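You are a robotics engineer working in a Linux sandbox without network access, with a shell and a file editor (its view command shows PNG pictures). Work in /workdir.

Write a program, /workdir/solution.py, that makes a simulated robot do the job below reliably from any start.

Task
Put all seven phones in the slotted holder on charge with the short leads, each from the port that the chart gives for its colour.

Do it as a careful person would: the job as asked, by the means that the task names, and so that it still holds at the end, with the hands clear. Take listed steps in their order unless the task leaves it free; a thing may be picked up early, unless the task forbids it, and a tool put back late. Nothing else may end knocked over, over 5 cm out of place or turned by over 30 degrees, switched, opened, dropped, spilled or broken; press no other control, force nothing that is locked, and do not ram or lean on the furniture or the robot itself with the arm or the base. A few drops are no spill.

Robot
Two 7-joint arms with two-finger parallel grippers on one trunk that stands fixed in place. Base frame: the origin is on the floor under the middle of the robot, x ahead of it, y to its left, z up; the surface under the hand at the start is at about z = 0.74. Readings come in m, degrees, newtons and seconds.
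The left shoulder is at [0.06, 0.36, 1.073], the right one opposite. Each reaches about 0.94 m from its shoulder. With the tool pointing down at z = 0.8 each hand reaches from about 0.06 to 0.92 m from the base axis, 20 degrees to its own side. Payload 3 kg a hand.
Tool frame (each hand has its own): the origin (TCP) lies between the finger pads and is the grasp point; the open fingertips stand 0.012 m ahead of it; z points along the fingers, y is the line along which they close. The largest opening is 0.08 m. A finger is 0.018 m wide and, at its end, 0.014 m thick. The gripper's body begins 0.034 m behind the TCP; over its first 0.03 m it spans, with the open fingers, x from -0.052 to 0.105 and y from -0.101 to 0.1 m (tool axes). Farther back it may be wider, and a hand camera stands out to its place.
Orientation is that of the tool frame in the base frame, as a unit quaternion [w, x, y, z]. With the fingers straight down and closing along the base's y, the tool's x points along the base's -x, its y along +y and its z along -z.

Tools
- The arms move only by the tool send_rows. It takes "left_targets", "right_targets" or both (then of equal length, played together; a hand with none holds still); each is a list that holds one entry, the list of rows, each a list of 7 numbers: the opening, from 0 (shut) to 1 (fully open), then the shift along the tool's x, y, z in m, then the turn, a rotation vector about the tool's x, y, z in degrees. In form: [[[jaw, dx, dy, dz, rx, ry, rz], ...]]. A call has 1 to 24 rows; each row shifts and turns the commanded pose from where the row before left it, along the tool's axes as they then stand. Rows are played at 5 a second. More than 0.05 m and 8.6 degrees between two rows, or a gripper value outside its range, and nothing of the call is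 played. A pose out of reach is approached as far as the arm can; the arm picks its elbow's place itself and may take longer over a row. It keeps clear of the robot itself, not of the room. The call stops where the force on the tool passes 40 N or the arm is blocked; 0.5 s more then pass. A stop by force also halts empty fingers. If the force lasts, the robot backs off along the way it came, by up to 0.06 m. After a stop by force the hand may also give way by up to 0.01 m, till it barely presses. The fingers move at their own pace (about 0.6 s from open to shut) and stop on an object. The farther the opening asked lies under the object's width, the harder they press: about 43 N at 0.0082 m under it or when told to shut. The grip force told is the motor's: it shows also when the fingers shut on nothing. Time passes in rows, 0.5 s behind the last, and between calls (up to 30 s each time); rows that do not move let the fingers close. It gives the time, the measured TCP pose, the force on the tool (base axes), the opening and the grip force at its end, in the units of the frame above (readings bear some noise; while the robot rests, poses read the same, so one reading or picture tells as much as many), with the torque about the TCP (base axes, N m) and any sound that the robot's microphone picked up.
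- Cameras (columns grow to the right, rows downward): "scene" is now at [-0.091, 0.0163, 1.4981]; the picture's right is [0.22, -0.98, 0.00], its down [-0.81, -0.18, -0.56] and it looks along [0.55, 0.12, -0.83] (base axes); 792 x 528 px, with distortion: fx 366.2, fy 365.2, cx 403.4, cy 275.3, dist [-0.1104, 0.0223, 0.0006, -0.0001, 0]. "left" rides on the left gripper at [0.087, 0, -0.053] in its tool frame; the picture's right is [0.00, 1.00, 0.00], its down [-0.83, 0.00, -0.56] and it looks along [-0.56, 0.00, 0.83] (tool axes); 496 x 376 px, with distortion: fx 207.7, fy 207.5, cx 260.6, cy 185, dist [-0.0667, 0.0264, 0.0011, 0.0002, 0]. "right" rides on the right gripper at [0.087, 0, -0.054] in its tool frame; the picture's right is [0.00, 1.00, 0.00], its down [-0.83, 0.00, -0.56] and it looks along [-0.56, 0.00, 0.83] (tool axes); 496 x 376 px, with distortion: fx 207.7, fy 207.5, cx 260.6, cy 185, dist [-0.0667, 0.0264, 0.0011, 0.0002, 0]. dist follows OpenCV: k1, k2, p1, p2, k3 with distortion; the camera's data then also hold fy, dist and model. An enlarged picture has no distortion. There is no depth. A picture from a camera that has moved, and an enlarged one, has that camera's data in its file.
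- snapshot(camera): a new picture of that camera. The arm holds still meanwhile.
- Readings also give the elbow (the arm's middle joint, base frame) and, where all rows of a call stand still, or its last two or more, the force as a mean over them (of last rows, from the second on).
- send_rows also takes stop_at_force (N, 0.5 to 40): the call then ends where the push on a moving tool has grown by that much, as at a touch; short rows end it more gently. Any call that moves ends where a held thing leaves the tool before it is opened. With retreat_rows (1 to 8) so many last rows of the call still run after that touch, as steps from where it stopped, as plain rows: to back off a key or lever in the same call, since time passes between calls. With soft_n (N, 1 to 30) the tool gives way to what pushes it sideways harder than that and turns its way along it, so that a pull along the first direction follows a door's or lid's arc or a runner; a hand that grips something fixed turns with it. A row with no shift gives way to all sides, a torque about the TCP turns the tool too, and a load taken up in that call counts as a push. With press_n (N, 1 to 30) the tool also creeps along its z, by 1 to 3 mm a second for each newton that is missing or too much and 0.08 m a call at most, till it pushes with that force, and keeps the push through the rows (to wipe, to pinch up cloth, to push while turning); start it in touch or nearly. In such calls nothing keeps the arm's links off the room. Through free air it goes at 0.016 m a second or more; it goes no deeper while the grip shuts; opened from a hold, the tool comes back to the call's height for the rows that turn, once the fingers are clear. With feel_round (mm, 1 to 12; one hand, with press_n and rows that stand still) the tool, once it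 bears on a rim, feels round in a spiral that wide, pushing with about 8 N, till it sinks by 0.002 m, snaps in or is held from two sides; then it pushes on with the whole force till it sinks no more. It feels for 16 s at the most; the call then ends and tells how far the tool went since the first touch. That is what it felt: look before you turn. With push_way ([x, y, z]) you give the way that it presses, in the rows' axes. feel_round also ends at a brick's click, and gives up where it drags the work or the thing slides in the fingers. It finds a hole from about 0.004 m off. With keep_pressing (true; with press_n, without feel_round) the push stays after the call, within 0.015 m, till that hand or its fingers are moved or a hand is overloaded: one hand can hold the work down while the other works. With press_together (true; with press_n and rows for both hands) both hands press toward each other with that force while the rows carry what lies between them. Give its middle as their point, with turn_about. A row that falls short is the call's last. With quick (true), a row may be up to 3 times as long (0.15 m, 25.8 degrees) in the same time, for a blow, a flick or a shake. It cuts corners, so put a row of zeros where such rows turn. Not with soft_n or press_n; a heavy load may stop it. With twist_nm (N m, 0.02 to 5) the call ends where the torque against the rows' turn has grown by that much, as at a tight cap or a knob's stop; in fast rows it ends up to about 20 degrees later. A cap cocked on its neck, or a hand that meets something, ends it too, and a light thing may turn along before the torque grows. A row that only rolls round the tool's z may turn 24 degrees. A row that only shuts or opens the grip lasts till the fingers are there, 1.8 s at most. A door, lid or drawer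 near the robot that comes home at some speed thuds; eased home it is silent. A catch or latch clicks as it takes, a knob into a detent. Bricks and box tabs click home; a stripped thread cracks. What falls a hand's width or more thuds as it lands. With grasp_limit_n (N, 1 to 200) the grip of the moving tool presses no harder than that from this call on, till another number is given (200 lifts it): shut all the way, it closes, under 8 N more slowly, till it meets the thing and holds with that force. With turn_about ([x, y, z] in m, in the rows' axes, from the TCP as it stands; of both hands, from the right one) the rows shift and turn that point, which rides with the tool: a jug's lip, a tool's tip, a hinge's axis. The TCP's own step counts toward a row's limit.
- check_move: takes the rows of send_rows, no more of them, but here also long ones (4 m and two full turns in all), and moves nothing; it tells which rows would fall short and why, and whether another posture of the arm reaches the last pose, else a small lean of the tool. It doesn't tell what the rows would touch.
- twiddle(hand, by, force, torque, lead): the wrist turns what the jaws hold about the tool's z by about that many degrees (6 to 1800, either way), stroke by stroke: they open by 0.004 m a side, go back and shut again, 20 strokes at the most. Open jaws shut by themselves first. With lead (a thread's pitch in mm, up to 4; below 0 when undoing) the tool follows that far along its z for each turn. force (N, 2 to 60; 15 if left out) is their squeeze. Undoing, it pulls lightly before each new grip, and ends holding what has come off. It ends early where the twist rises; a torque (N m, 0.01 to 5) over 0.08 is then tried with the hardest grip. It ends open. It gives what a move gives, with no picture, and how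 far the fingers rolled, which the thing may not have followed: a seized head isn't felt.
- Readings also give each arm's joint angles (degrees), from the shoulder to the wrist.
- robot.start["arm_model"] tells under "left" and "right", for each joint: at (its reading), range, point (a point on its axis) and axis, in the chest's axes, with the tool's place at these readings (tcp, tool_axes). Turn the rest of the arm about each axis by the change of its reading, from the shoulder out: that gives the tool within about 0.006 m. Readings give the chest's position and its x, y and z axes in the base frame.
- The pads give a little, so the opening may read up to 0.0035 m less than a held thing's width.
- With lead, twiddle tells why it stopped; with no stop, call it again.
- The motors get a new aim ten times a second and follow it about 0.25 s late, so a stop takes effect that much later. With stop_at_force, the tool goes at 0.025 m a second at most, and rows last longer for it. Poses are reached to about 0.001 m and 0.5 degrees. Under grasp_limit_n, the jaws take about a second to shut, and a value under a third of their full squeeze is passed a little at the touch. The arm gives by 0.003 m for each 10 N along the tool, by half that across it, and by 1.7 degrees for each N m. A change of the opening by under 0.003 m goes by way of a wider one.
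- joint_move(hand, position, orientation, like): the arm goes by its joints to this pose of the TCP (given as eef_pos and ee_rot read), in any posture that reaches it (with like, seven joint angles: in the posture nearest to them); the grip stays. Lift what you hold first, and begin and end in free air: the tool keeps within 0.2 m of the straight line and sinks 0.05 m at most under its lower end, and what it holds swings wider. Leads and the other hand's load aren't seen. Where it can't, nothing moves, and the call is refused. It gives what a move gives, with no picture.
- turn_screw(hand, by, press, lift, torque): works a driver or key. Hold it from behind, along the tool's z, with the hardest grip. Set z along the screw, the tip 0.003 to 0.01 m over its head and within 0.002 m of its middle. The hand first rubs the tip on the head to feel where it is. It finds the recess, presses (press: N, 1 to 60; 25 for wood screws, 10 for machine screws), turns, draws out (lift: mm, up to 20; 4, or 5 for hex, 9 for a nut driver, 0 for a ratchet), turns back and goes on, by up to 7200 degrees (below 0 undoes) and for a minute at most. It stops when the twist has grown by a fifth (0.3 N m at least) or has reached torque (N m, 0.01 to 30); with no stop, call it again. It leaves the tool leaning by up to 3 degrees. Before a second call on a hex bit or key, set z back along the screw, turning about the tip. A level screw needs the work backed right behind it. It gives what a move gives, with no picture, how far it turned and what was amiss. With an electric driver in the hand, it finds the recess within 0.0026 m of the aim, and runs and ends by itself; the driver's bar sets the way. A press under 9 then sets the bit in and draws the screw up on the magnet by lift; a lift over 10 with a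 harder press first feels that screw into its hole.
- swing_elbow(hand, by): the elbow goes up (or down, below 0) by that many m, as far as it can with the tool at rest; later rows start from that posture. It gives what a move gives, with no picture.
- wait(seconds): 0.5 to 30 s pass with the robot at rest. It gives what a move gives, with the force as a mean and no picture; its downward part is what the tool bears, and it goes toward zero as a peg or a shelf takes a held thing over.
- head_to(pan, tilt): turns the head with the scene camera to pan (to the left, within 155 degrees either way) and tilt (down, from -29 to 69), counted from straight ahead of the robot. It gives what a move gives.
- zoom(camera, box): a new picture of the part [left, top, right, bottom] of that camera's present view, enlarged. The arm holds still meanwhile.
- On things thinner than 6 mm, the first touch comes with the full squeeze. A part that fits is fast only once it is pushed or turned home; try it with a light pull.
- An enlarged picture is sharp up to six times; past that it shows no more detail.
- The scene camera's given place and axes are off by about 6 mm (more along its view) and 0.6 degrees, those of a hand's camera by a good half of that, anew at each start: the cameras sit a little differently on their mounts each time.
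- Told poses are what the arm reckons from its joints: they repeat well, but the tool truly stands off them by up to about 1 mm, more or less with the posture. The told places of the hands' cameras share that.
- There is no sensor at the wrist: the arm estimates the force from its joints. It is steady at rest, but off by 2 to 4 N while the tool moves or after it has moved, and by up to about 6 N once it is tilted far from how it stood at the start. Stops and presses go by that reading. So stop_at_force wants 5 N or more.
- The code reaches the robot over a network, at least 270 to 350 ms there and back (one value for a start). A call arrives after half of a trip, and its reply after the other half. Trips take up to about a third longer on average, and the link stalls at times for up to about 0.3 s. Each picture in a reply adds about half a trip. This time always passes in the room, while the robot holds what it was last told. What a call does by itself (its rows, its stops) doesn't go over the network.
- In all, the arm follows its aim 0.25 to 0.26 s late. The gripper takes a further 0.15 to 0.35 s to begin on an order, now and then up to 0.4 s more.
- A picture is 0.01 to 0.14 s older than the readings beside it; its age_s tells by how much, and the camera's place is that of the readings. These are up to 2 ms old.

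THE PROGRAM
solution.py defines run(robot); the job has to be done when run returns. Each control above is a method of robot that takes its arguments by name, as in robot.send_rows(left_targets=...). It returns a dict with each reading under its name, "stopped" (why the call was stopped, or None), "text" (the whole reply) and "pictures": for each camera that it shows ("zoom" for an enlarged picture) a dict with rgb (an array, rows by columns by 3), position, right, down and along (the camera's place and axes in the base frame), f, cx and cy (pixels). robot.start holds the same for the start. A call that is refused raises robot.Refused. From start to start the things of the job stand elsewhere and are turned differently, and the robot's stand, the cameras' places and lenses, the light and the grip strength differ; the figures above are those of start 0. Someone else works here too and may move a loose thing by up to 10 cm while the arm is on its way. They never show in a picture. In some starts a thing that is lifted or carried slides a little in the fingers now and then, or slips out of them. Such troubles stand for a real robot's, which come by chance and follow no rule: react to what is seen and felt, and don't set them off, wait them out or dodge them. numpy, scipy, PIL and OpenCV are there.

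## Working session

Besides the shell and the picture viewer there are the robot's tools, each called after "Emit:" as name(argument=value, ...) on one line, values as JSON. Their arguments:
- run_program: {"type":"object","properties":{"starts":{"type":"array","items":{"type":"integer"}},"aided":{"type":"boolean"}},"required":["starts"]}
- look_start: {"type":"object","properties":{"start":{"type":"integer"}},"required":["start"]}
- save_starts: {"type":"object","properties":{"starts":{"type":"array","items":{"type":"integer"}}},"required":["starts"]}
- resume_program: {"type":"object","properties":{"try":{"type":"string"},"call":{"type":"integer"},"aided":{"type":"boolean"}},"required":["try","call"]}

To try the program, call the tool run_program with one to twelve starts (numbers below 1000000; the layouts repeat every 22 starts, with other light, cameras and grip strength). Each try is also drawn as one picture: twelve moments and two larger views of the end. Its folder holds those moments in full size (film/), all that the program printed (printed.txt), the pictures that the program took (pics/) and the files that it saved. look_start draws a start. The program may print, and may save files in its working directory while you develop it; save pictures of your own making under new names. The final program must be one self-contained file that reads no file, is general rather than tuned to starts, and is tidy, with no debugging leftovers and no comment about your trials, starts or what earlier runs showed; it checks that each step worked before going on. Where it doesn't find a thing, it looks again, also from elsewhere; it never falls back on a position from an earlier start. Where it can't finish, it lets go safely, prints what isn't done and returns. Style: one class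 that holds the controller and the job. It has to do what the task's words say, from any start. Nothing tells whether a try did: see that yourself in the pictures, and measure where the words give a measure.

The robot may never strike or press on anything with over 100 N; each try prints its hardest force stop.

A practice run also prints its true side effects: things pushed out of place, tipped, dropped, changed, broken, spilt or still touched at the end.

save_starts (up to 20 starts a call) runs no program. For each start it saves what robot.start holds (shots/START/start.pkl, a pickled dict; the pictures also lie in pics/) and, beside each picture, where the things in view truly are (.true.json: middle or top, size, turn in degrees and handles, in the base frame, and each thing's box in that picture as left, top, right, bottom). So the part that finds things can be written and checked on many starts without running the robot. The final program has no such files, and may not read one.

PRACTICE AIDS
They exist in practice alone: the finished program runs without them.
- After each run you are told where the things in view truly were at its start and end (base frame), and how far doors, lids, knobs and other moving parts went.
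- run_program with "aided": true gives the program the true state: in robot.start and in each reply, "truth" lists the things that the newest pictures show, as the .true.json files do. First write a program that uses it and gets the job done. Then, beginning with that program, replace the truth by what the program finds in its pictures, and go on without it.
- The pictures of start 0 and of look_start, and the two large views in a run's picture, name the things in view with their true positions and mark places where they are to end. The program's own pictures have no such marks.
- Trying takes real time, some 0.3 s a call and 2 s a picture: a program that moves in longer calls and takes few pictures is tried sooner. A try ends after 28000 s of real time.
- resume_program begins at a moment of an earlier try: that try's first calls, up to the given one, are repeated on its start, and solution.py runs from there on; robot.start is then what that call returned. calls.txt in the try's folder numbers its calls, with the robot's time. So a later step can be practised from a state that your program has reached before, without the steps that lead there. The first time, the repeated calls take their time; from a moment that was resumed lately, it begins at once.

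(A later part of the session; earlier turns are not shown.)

View /workdir/viz/m0.png

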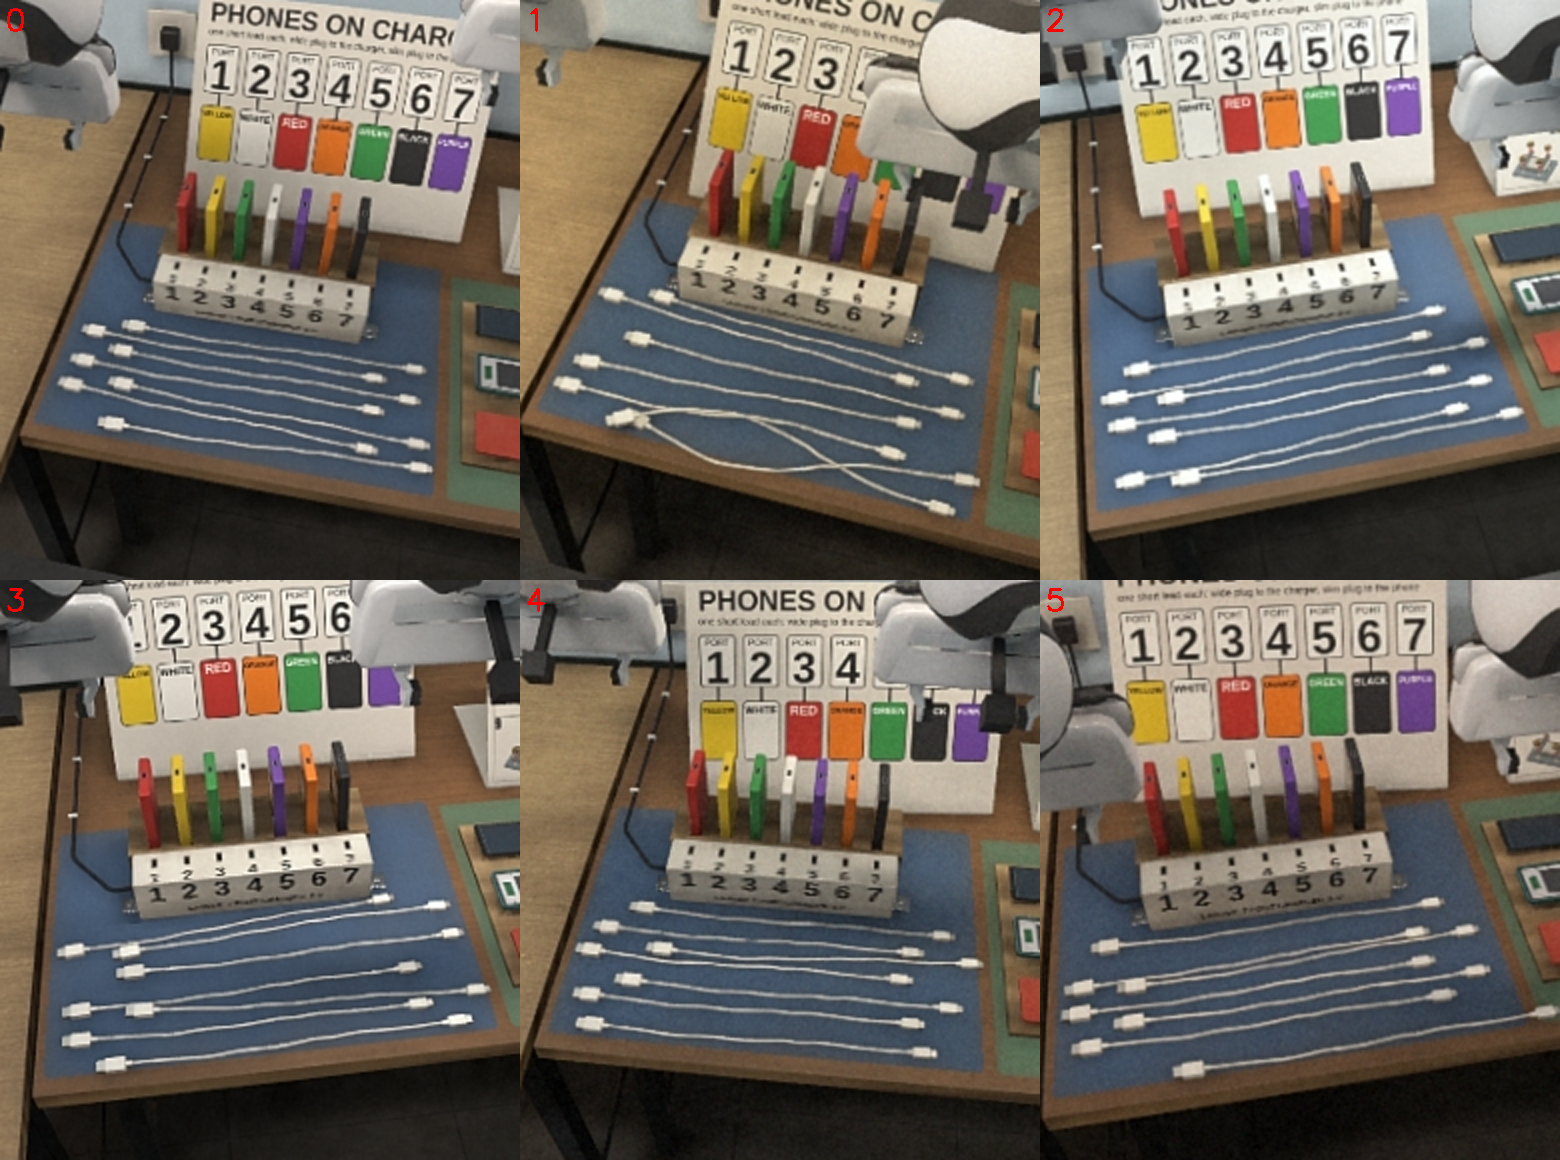

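View /workdir/viz/m6.png

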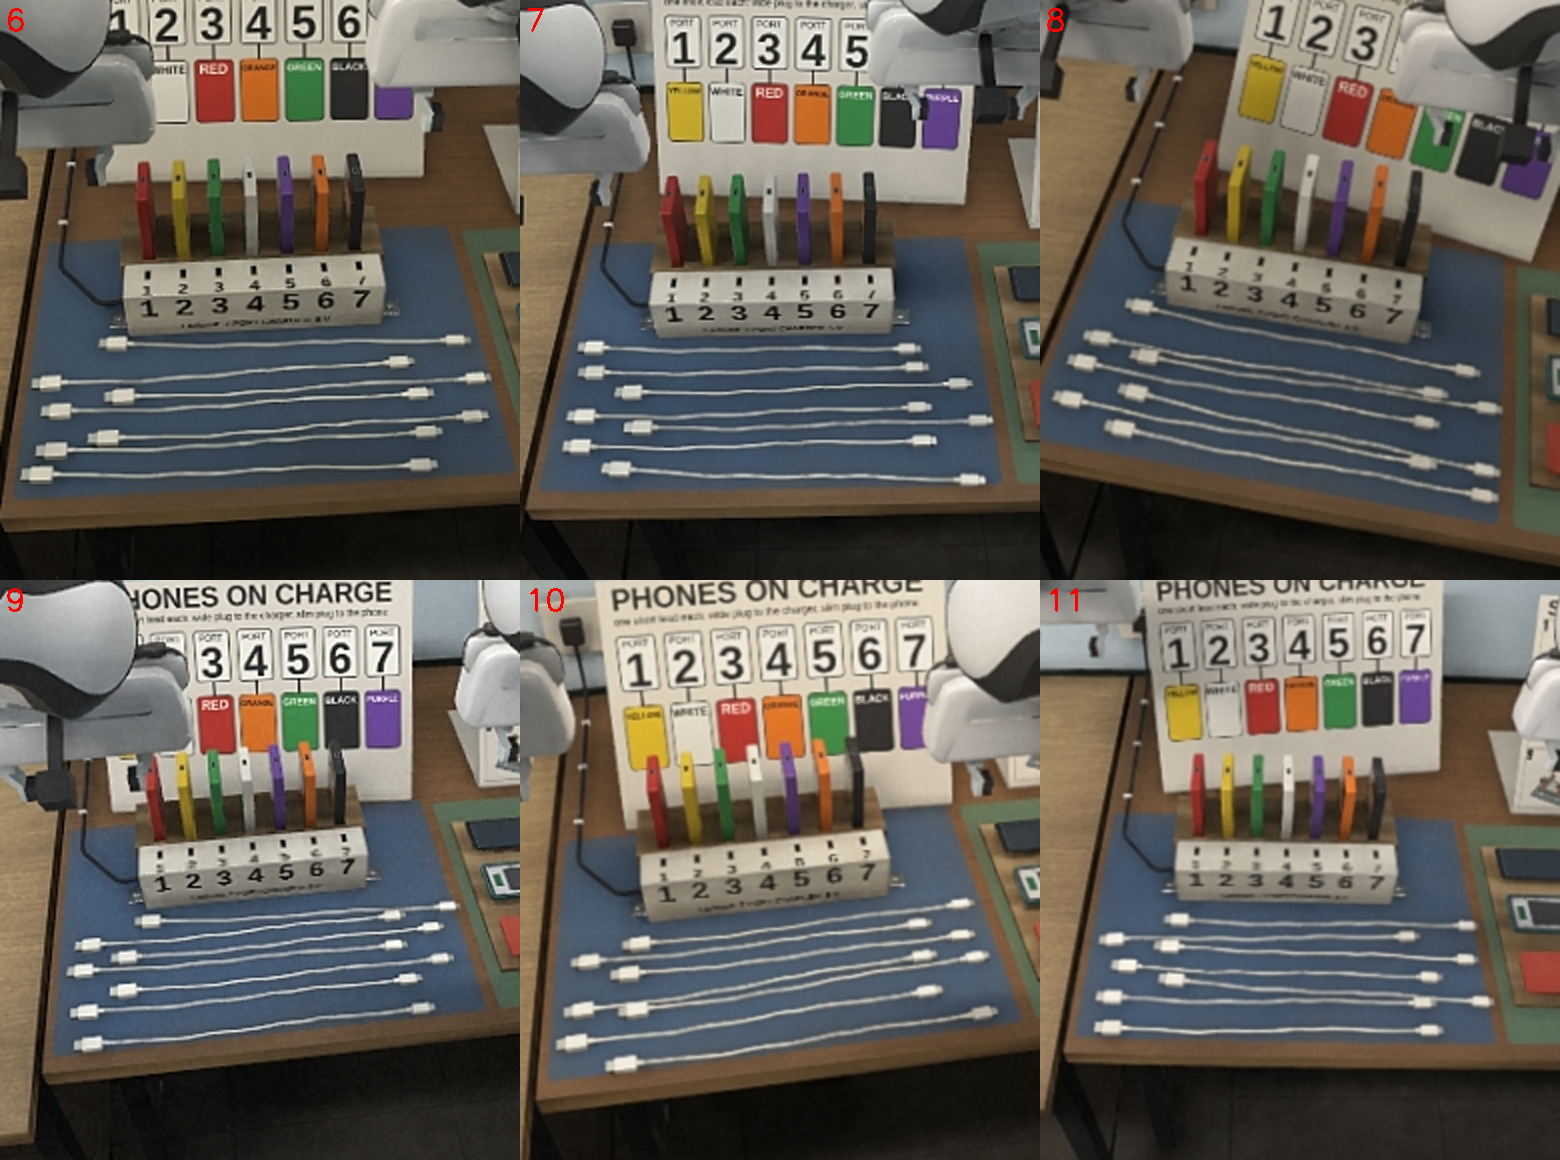

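View /workdir/viz/m12.png

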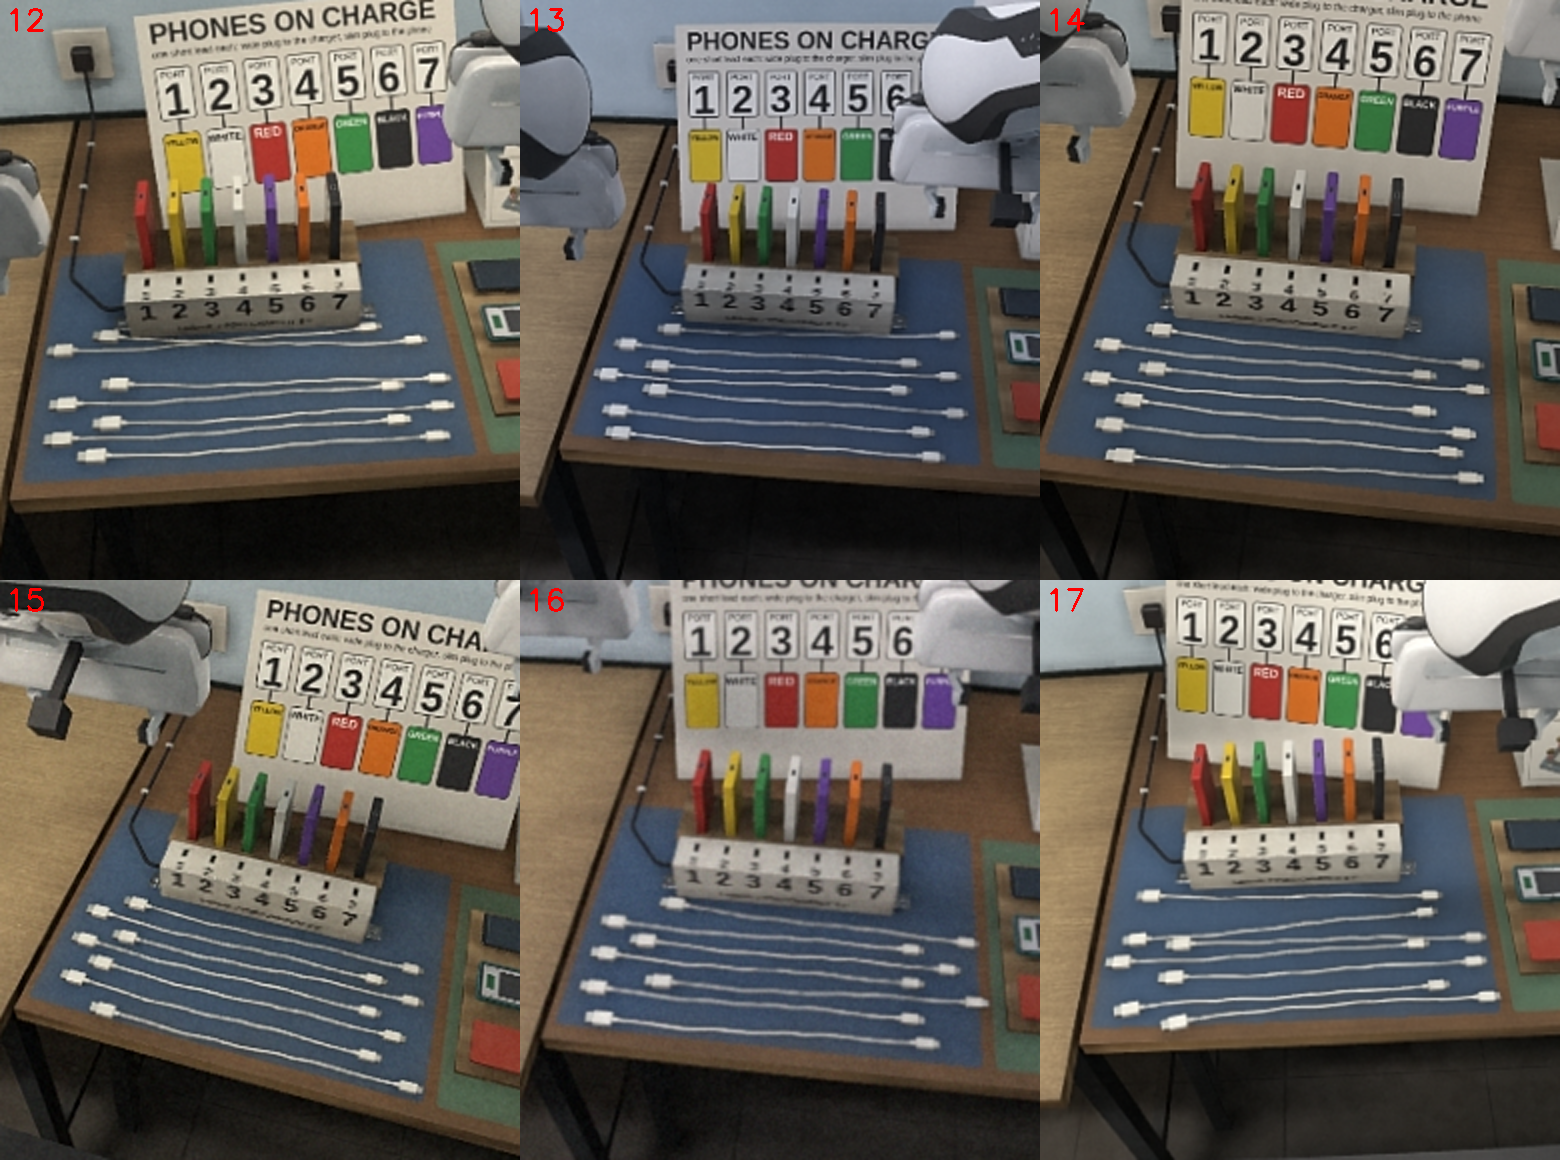

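```bash
cd /workdir; cat > base.py <<'E'
import numpy as np, cv2, pickle, time
from scipy.spatial.transform import Rotation as Rot
def quat2R(q): return Rot.from_quat([q[1],q[2],q[3],q[0]]).as_matrix()
def R2quat(R):
    q=Rot.from_matrix(R).as_quat(); return [float(q[3]),float(q[0]),float(q[1]),float(q[2])]
def rot(axis,deg):
    a=np.array(axis,float); return Rot.from_rotvec(a/np.linalg.norm(a)*np.radians(deg)).as_matrix()
DOWN=np.diag([-1.,1,-1])
X,Y,Z=np.eye(3)
class B:
    def __init__(s,robot):
        s.r=robot; s.st=robot.start; s.jaw={'left':1.,'right':1.}; s.n=0; s.log=[]
    def pose(s,h): return np.array(s.st[h+'_eef_pos']),quat2R(s.st[h+'_ee_rot'])
    def rows(s,h,p,R,n=None,step=0.045,ang=8,start=None):
        p0,R0=start or s.pose(h)
        rv=Rot.from_matrix(R0.T@R).as_rotvec()
        if n is None: n=max(1,int(np.ceil(max(np.linalg.norm(p-p0)/step,np.degrees(np.linalg.norm(rv))/ang))))
        out=[]
        for i in range(n):
            Ri=R0@Rot.from_rotvec(rv*i/n).as_matrix()
            out.append([s.jaw[h]]+[float(v) for v in Ri.T@(p-p0)/n]+[float(v) for v in np.degrees(rv)/n])
        return out
    def send(s,h,rows,**k):
        for i in range(0,len(rows),24):
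            s.st=s.r.send_rows(**{h+'_targets':[rows[i:i+24]]},**k)
            if s.st['stopped']: print('STOPPED',s.st['stopped']); break
        return s.st
    def go(s,h,p,R,step=0.045,ang=8,**k):
        p=np.array(p,float)
        s.send(h,s.rows(h,p,R,step=step,ang=ang),**k)
        a,b=s.pose(h)
        print('go',h,np.round(p,4),'err mm',np.round((a-p)*1000,1),'deg',round(np.degrees(Rot.from_matrix(b.T@R).magnitude()),2),'F',s.st[h+'_wrist_force'],'t',s.st['t'],'q',s.st[h+'_joint angles'])
    def keep(s,name,rep,key):
        d={k:v for k,v in rep.items() if k!='pictures'}; d['pic']=rep['pictures'][key]
        pickle.dump(d,open(f'{name}.pkl','wb'))
    def snap(s,cam,name):
        r=s.r.snapshot(camera=cam); s.keep(name,r,cam); return r['pictures'][cam]
    def zoom(s,cam,box,name):
        r=s.r.zoom(camera=cam,box=[int(b) for b in box]); s.keep(name,r,'zoom'); return r['pictures']['zoom']
E
cat base.py > solution.py; cat >> solution.py <<'E'
def run(robot):
    b=B(robot)
    print(robot.start.keys()); print([a for a in dir(robot)])
    b.go('left',[0.45,0.45,1.1],DOWN)
    print(b.st['text']); print(b.st.keys(), b.st.get('pictures',{}).keys())
    b.go('right',[0.45,-0.35,1.1],DOWN)
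    b.snap('scene','s0')
    z=b.zoom('scene',[330,70,570,330],'s1'); print({k:(v if k!='rgb' else v.shape) for k,v in z.items()})
    b.zoom('scene',[380,160,512,248],'s2')
    b.go('left',[0.55,0.06,1.0],DOWN)
    b.snap('left','l0')
    z=b.zoom('left',[130,50,390,250],'l1'); print({k:(v if k!='rgb' else v.shape) for k,v in z.items()})
    b.go('left',[0.60,0.06,0.97],rot(Y,20)@DOWN)
    b.snap('left','l2')
    b.zoom('left',[130,50,390,250],'l3')
    b.zoom('left',[220,90,302,152],'l4')
    b.go('left',[0.56,0.14,0.90],rot(Y,20)@DOWN)
    b.snap('left','l5')
    b.go('left',[0.42,0.24,0.85],rot(Y,20)@DOWN)
    b.snap('left','l6')
    b.go('left',[0.42,0.24,0.79],DOWN)
    b.snap('left','l7')
    b.go('left',[0.45,0.45,1.1],DOWN)
    b.go('right',[0.42,-0.12,0.85],rot(Y,20)@DOWN)
    b.snap('right','r0')
    b.go('right',[0.42,-0.12,0.79],DOWN)
    b.snap('right','r1')
E
```

```text
(no output)
```

Emit:
run_program(starts=[0], aided=true)

```text
start 0: the program ran to its end; ended at 31 s after 23 calls; force stops 0; side effects: none; picture: runs/003_start0/film.png
truly, at the start (base frame, m): short lead middle [0.355, 0.024, 0.742]; wide plug middle [0.347, 0.21, 0.744], turned 91.0 degrees; slim plug middle [0.363, -0.16, 0.743], turned 94.0 degrees; short lead middle [0.384, 0.09, 0.742]; wide plug middle [0.393, 0.276, 0.744], turned 86.0 degrees; slim plug middle [0.376, -0.093, 0.743], turned 88.0 degrees; short lead middle [0.402, 0.028, 0.742]; wide plug middle [0.407, 0.214, 0.744], turned 87.0 degrees; slim plug middle [0.396, -0.156, 0.743], turned 89.0 degrees; short lead middle [0.433, 0.086, 0.742]; wide plug middle [0.433, 0.272, 0.744], turned 88.0 degrees; slim plug middle [0.433, -0.098, 0.743], turned 93.0 degrees; short lead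 middle [0.458, 0.042, 0.742]; wide plug middle [0.458, 0.228, 0.744], turned 88.0 degrees; slim plug middle [0.458, -0.142, 0.743], turned 93.0 degrees; short lead middle [0.483, 0.086, 0.742]
truly, at the end (base frame, m): short lead middle [0.355, 0.024, 0.742]; wide plug middle [0.347, 0.21, 0.744], turned 91.0 degrees; slim plug middle [0.363, -0.16, 0.743], turned 94.0 degrees; short lead middle [0.384, 0.09, 0.742]; wide plug middle [0.393, 0.276, 0.744], turned 86.0 degrees; slim plug middle [0.376, -0.093, 0.743], turned 88.0 degrees; short lead middle [0.402, 0.028, 0.742]; wide plug middle [0.407, 0.214, 0.744], turned 87.0 degrees; slim plug middle [0.396, -0.156, 0.743], turned 89.0 degrees; short lead middle [0.433, 0.086, 0.742]; wide plug middle [0.433, 0.272, 0.744], turned 88.0 degrees; slim plug middle [0.433, -0.098, 0.743], turned 93.0 degrees; short lead middle [0.458, 0.042, 0.742]; wide plug middle [0.458, 0.228, 0.744], turned 88.0 degrees; slim plug middle [0.458, -0.142, 0.743], turned 93.0 degrees; short lead middle [0.483, 0.086, 0.742]
right_width: 0.08
right_grip_force: 0.0
right_joint angles: [11.3, 10.7, 4.5, 106.0, -0.9, 63.4, 16.1]
right_elbow: [0.1951, -0.3261, 1.368]
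left joints allow a turn about the tool's z of: [250.0, -190.0]
chest position: [0.0001, -0.0001, 1.073]
chest axes: [[1.0, 0.0001, -0.0002], [-0.0001, 1.0, 0.0001], [0.0002, -0.0001, 1.0]]
head pan, tilt: [12.6, 55.6]
dict_keys(['stopped', 'text', 't', 'left_eef_pos', 'left_ee_rot', 'left_wrist_force', 'left_wrist_torque', 'left_width', 'left_grip_force', 'left_joint angles', 'left_elbow', 'right_eef_pos', 'right_ee_rot', 'right_wrist_force', 'right_wrist_torque', 'right_width', 'right_grip_force', 'right_joint angles', 'right_elbow', "left joints allow a turn about the tool's z of", 'chest position', 'chest axes', 'head pan, tilt', 'truth', 'pictures']) dict_keys([])
go right [ 0.45 -0.35  1.1 ] err mm [0.6 1.2 0.2] deg 0.0 F [-0.3, 0.9, 0.2] t 4.4 q [4.6, -29.0, -2.7, 143.2, -1.4, 65.8, 2.9]
{'position': array([-0.091 ,  0.0163,  1.4981]), 'right': array([ 0.2182, -0.9759,  0.    ]), 'down': array([-0.8053, -0.18  , -0.5649]), 'along': array([ 0.5513,  0.1232, -0.8252]), 'f': 697.8, 'cx': 300.3, 'cy': 416.6, 'age_s': 0.031, 'rgb': (524, 792, 3)}
go left [0.55 0.06 1.  ] err mm [0.6 0.6 1.6] deg 0.0 F [1.0, 0.0, 0.9] t 9.6 q [11.3, 9.4, 20.8, 118.1, -4.1, 53.2, 34.3]
{'position': array([0.4637, 0.0613, 1.0548]), 'right': array([ 0.0011,  1.    , -0.0017]), 'down': array([0.8268, 0.    , 0.5626]), 'along': array([ 0.5626, -0.0021, -0.8268]), 'f': 375.1, 'cx': 249.2, 'cy': 254.5, 'age_s': 0.03, 'rgb': (375, 496, 3)}
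go left [0.6  0.06 0.97] err mm [-0.3 -0.2  0. ] deg 0.27 F [-0.7, -2.1, 1.3] t 12.3 q [10.3, 29.8, 19.7, 91.6, -0.1, 77.9, 28.8]
go left [0.56 0.14 0.9 ] err mm [ 0.3 -1.5 -0.7] deg 0.47 F [0.1, -0.4, 0.9] t 16.0 q [5.1, 23.4, 17.8, 112.3, 0.6, 63.4, 22.5]
go left [0.42 0.24 0.85] err mm [-0.4 -0.3  0.6] deg 0.36 F [-0.3, -3.5, 0.8] t 18.3 q [-0.5, 6.3, 16.7, 146.8, 5.6, 46.4, 12.0]
go left [0.42 0.24 0.79] err mm [-1.   1.2  0.3] deg 0.43 F [3.0, -1.3, 0.5] t 21.0 q [6.4, 12.7, 9.0, 158.1, -12.3, 9.9, 27.3]
go left [0.45 0.45 1.1 ] err mm [-0.7 -0.3 -0.3] deg 0.38 F [-0.8, -1.6, -0.1] t 24.2 q [-11.0, -27.4, -1.8, 142.0, -0.7, 65.3, -12.6]
go right [ 0.42 -0.12  0.85] err mm [-0.3 -2.1  0.8] deg 0.27 F [0.1, -0.5, -0.5] t 27.4 q [17.7, 12.2, 12.6, 138.3, 9.6, 47.6, 22.8]
go right [ 0.42 -0.12  0.79] err mm [-1.2  0.7 -1.2] deg 0.47 F [-0.1, -0.8, -1.6] t 30.2 q [27.0, 17.6, 5.5, 148.9, -5.5, 13.6, 37.9]
```

```bash
cd /workdir; ls -R runs/003_start0 | head -80; cat runs/003_start0/calls.txt | cut -c1-200; head -40 runs/003_start0/printed.txt
```

```text
runs/003_start0:
calls.txt
film
film.png
l0.pkl
l1.pkl
l2.pkl
l3.pkl
l4.pkl
l5.pkl
l6.pkl
l7.pkl
pics
printed.txt
r0.pkl
r1.pkl
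s0.pkl
s1.pkl
s2.pkl
solution.py

runs/003_start0/film:
00_0s.png
01_5s.png
02_5s.png
03_10s.png
04_10s.png
05_16s.png
06_16s.png
07_21s.png
08_21s.png
09_27s.png
10_27s.png
11_31s.png

runs/003_start0/pics:
000_left.json
000_left.png
000_right.json
000_right.png
000_scene.json
000_scene.png
003_scene.json
003_scene.png
004_zoom.json
004_zoom.png
005_zoom.json
005_zoom.png
007_left.json
007_left.png
009_zoom.json
009_zoom.png
011_left.json
011_left.png
012_zoom.json
012_zoom.png
013_zoom.json
013_zoom.png
016_left.json
016_left.png
018_left.json
018_left.png
021_left.json
021_left.png
025_right.json
025_right.png
027_right.json
027_right.png
1 1.6 s send_rows
2 4.4 s send_rows
3 4.7 s snapshot
4 5.2 s zoom
5 5.8 s zoom
6 9.6 s send_rows
7 10.1 s snapshot
8 10.5 s zoom
9 12.3 s send_rows
10 12.7 s snapshot
11 13.2 s zoom
12 13.6 s zoom
13 16.0 s send_rows
14 16.4 s snapshot
15 18.3 s send_rows
16 18.6 s snapshot
17 21.0 s send_rows
18 21.4 s snapshot
19 24.2 s send_rows
20 27.4 s send_rows
21 27.8 s snapshot
22 30.2 s send_rows
23 30.6 s snapshot
dict_keys(['stopped', 'text', 't', 'left_eef_pos', 'left_ee_rot', 'left_wrist_force', 'left_wrist_torque', 'left_width', 'left_grip_force', 'left_joint angles', 'left_elbow', 'right_eef_pos', 'right_ee_rot', 'right_wrist_force', 'right_wrist_torque', 'right_width', 'right_grip_force', 'right_joint angles', 'right_elbow', 'chest position', 'chest axes', 'head pan, tilt', 'truth', 'pictures', 'arm_model'])
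['Refused', '__class__', '__delattr__', '__dict__', '__dir__', '__doc__', '__eq__', '__firstlineno__', '__format__', '__ge__', '__getattr__', '__getattribute__', '__getstate__', '__gt__', '__hash__', '__init__', '__init_subclass__', '__le__', '__lt__', '__module__', '__ne__', '__new__', '__reduce__', '__reduce_ex__', '__repr__', '__setattr__', '__sizeof__', '__static_attributes__', '__str__', '__subclasshook__', '__weakref__', '_answer', '_n', 'start']
go left [0.45 0.45 1.1 ] err mm [-0.3 -0.8 -0.2] deg 0.28 F [0.7, -0.8, -0.5] t 1.6 q [-7.0, -27.5, -5.4, 142.0, -2.6, 65.3, -10.8]
t: 1.6
left_eef_pos: [0.4497, 0.4492, 1.0998]
left_ee_rot: [0.002, 0.001, 1.0, -0.001]
left_wrist_force: [0.7, -0.8, -0.5]
left_wrist_torque: [0.14, 0.15, 0.03]
left_width: 0.08
left_grip_force: 0.1
left_joint angles: [-7.0, -27.5, -5.4, 142.0, -2.6, 65.3, -10.8]
left_elbow: [-0.0141, 0.359, 1.391]
right_eef_pos: [0.6458, -0.1974, 1.0628]
right_ee_rot: [0.0, 0.0, 1.0, 0.001]
right_wrist_force: [0.9, -0.2, 0.4]
right_wrist_torque: [-0.15, 0.13, 0.01]
right_width: 0.08
right_grip_force: 0.0
right_joint angles: [11.3, 10.7, 4.5, 106.0, -0.9, 63.4, 16.1]
right_elbow: [0.1951, -0.3261, 1.368]
left joints allow a turn about the tool's z of: [250.0, -190.0]
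chest position: [0.0001, -0.0001, 1.073]
chest axes: [[1.0, 0.0001, -0.0002], [-0.0001, 1.0, 0.0001], [0.0002, -0.0001, 1.0]]
head pan, tilt: [12.6, 55.6]
dict_keys(['stopped', 'text', 't', 'left_eef_pos', 'left_ee_rot', 'left_wrist_force', 'left_wrist_torque', 'left_width', 'left_grip_force', 'left_joint angles', 'left_elbow', 'right_eef_pos', 'right_ee_rot', 'right_wrist_force', 'right_wrist_torque', 'right_width', 'right_grip_force', 'right_joint angles', 'right_elbow', "left joints allow a turn about the tool's z of", 'chest position', 'chest axes', 'head pan, tilt', 'truth', 'pictures']) dict_keys([])
go right [ 0.45 -0.35  1.1 ] err mm [0.6 1.2 0.2] deg 0.0 F [-0.3, 0.9, 0.2] t 4.4 q [4.6, -29.0, -2.7, 143.2, -1.4, 65.8, 2.9]
{'position': array([-0.091 ,  0.0163,  1.4981]), 'right': array([ 0.2182, -0.9759,  0.    ]), 'down': array([-0.8053, -0.18  , -0.5649]), 'along': array([ 0.5513,  0.1232, -0.8252]), 'f': 697.8, 'cx': 300.3, 'cy': 416.6, 'age_s': 0.031, 'rgb': (524, 792, 3)}
go left [0.55 0.06 1.  ] err mm [0.6 0.6 1.6] deg 0.0 F [1.0, 0.0, 0.9] t 9.6 q [11.3, 9.4, 20.8, 118.1, -4.1, 53.2, 34.3]
{'position': array([0.4637, 0.0613, 1.0548]), 'right': array([ 0.0011,  1.    , -0.0017]), 'down': array([0.8268, 0.    , 0.5626]), 'along': array([ 0.5626, -0.0021, -0.8268]), 'f': 375.1, 'cx': 249.2, 'cy': 254.5, 'age_s': 0.03, 'rgb': (375, 496, 3)}
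go left [0.6  0.06 0.97] err mm [-0.3 -0.2  0. ] deg 0.27 F [-0.7, -2.1, 1.3] t 12.3 q [10.3, 29.8, 19.7, 91.6, -0.1, 77.9, 28.8]
go left [0.56 0.14 0.9 ] err mm [ 0.3 -1.5 -0.7] deg 0.47 F [0.1, -0.4, 0.9] t 16.0 q [5.1, 23.4, 17.8, 112.3, 0.6, 63.4, 22.5]
go left [0.42 0.24 0.85] err mm [-0.4 -0.3  0.6] deg 0.36 F [-0.3, -3.5, 0.8] t 18.3 q [-0.5, 6.3, 16.7, 146.8, 5.6, 46.4, 12.0]
go left [0.42 0.24 0.79] err mm [-1.   1.2  0.3] deg 0.43 F [3.0, -1.3, 0.5] t 21.0 q [6.4, 12.7, 9.0, 158.1, -12.3, 9.9, 27.3]
go left [0.45 0.45 1.1 ] err mm [-0.7 -0.3 -0.3] deg 0.38 F [-0.8, -1.6, -0.1] t 24.2 q [-11.0, -27.4, -1.8, 142.0, -0.7, 65.3, -12.6]
go right [ 0.42 -0.12  0.85] err mm [-0.3 -2.1  0.8] deg 0.27 F [0.1, -0.5, -0.5] t 27.4 q [17.7, 12.2, 12.6, 138.3, 9.6, 47.6, 22.8]
go right [ 0.42 -0.12  0.79] err mm [-1.2  0.7 -1.2] deg 0.47 F [-0.1, -0.8, -1.6] t 30.2 q [27.0, 17.6, 5.5, 148.9, -5.5, 13.6, 37.9]
```

View /workdir/runs/003_start0/film.png

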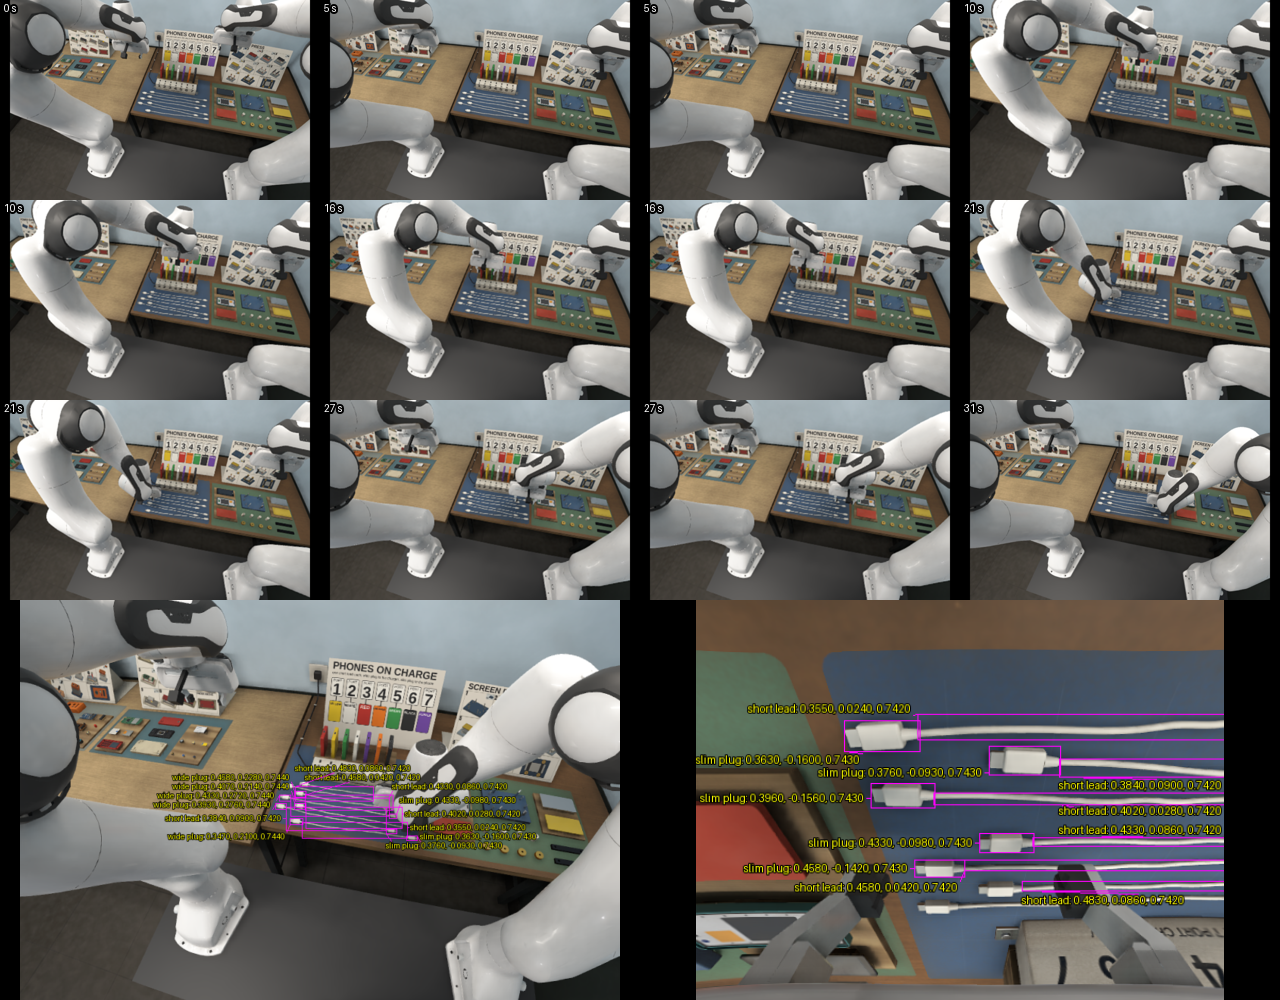

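```bash
cd /workdir; cat > tile.py <<'E'
import sys, cv2, numpy as np
def tile(files,out,cols=3,w=None,label=True):
    ims=[cv2.imread(f) if isinstance(f,str) else f for f in files]
    w=w or max(i.shape[1] for i in ims)
    ims=[cv2.resize(i,(w,int(i.shape[0]*w/i.shape[1])),interpolation=cv2.INTER_CUBIC if w>i.shape[1] else cv2.INTER_AREA) for i in ims]
    h=max(i.shape[0] for i in ims)
    ims=[np.pad(i,((0,h-i.shape[0]),(0,0),(0,0))) for i in ims]
    if label:
        for i,f in zip(ims,files):
            if isinstance(f,str): cv2.putText(i,f.split('/')[-1][:-4],(3,14),0,.5,(0,255,255),1)
    while len(ims)%cols: ims.append(np.zeros_like(ims[0]))
    cv2.imwrite(out,np.vstack([np.hstack(ims[i:i+cols]) for i in range(0,len(ims),cols)]))
if __name__=='__main__':
    tile(sys.argv[4:],sys.argv[1],int(sys.argv[2]),int(sys.argv[3]))
E
cd runs/003_start0/pics; python3 ../../../tile.py /workdir/viz/a.png 2 792 004* 005*png 2>/dev/null || python3 ../../../tile.py /workdir/viz/a.png 2 792 004*png 005*png;  python3 ../../../tile.py /workdir/viz/b.png 3 600 007*png 009*png 011*png 012*png 013*png 016*png 018*png 021*png 025*png
```

```text
(no output)
```

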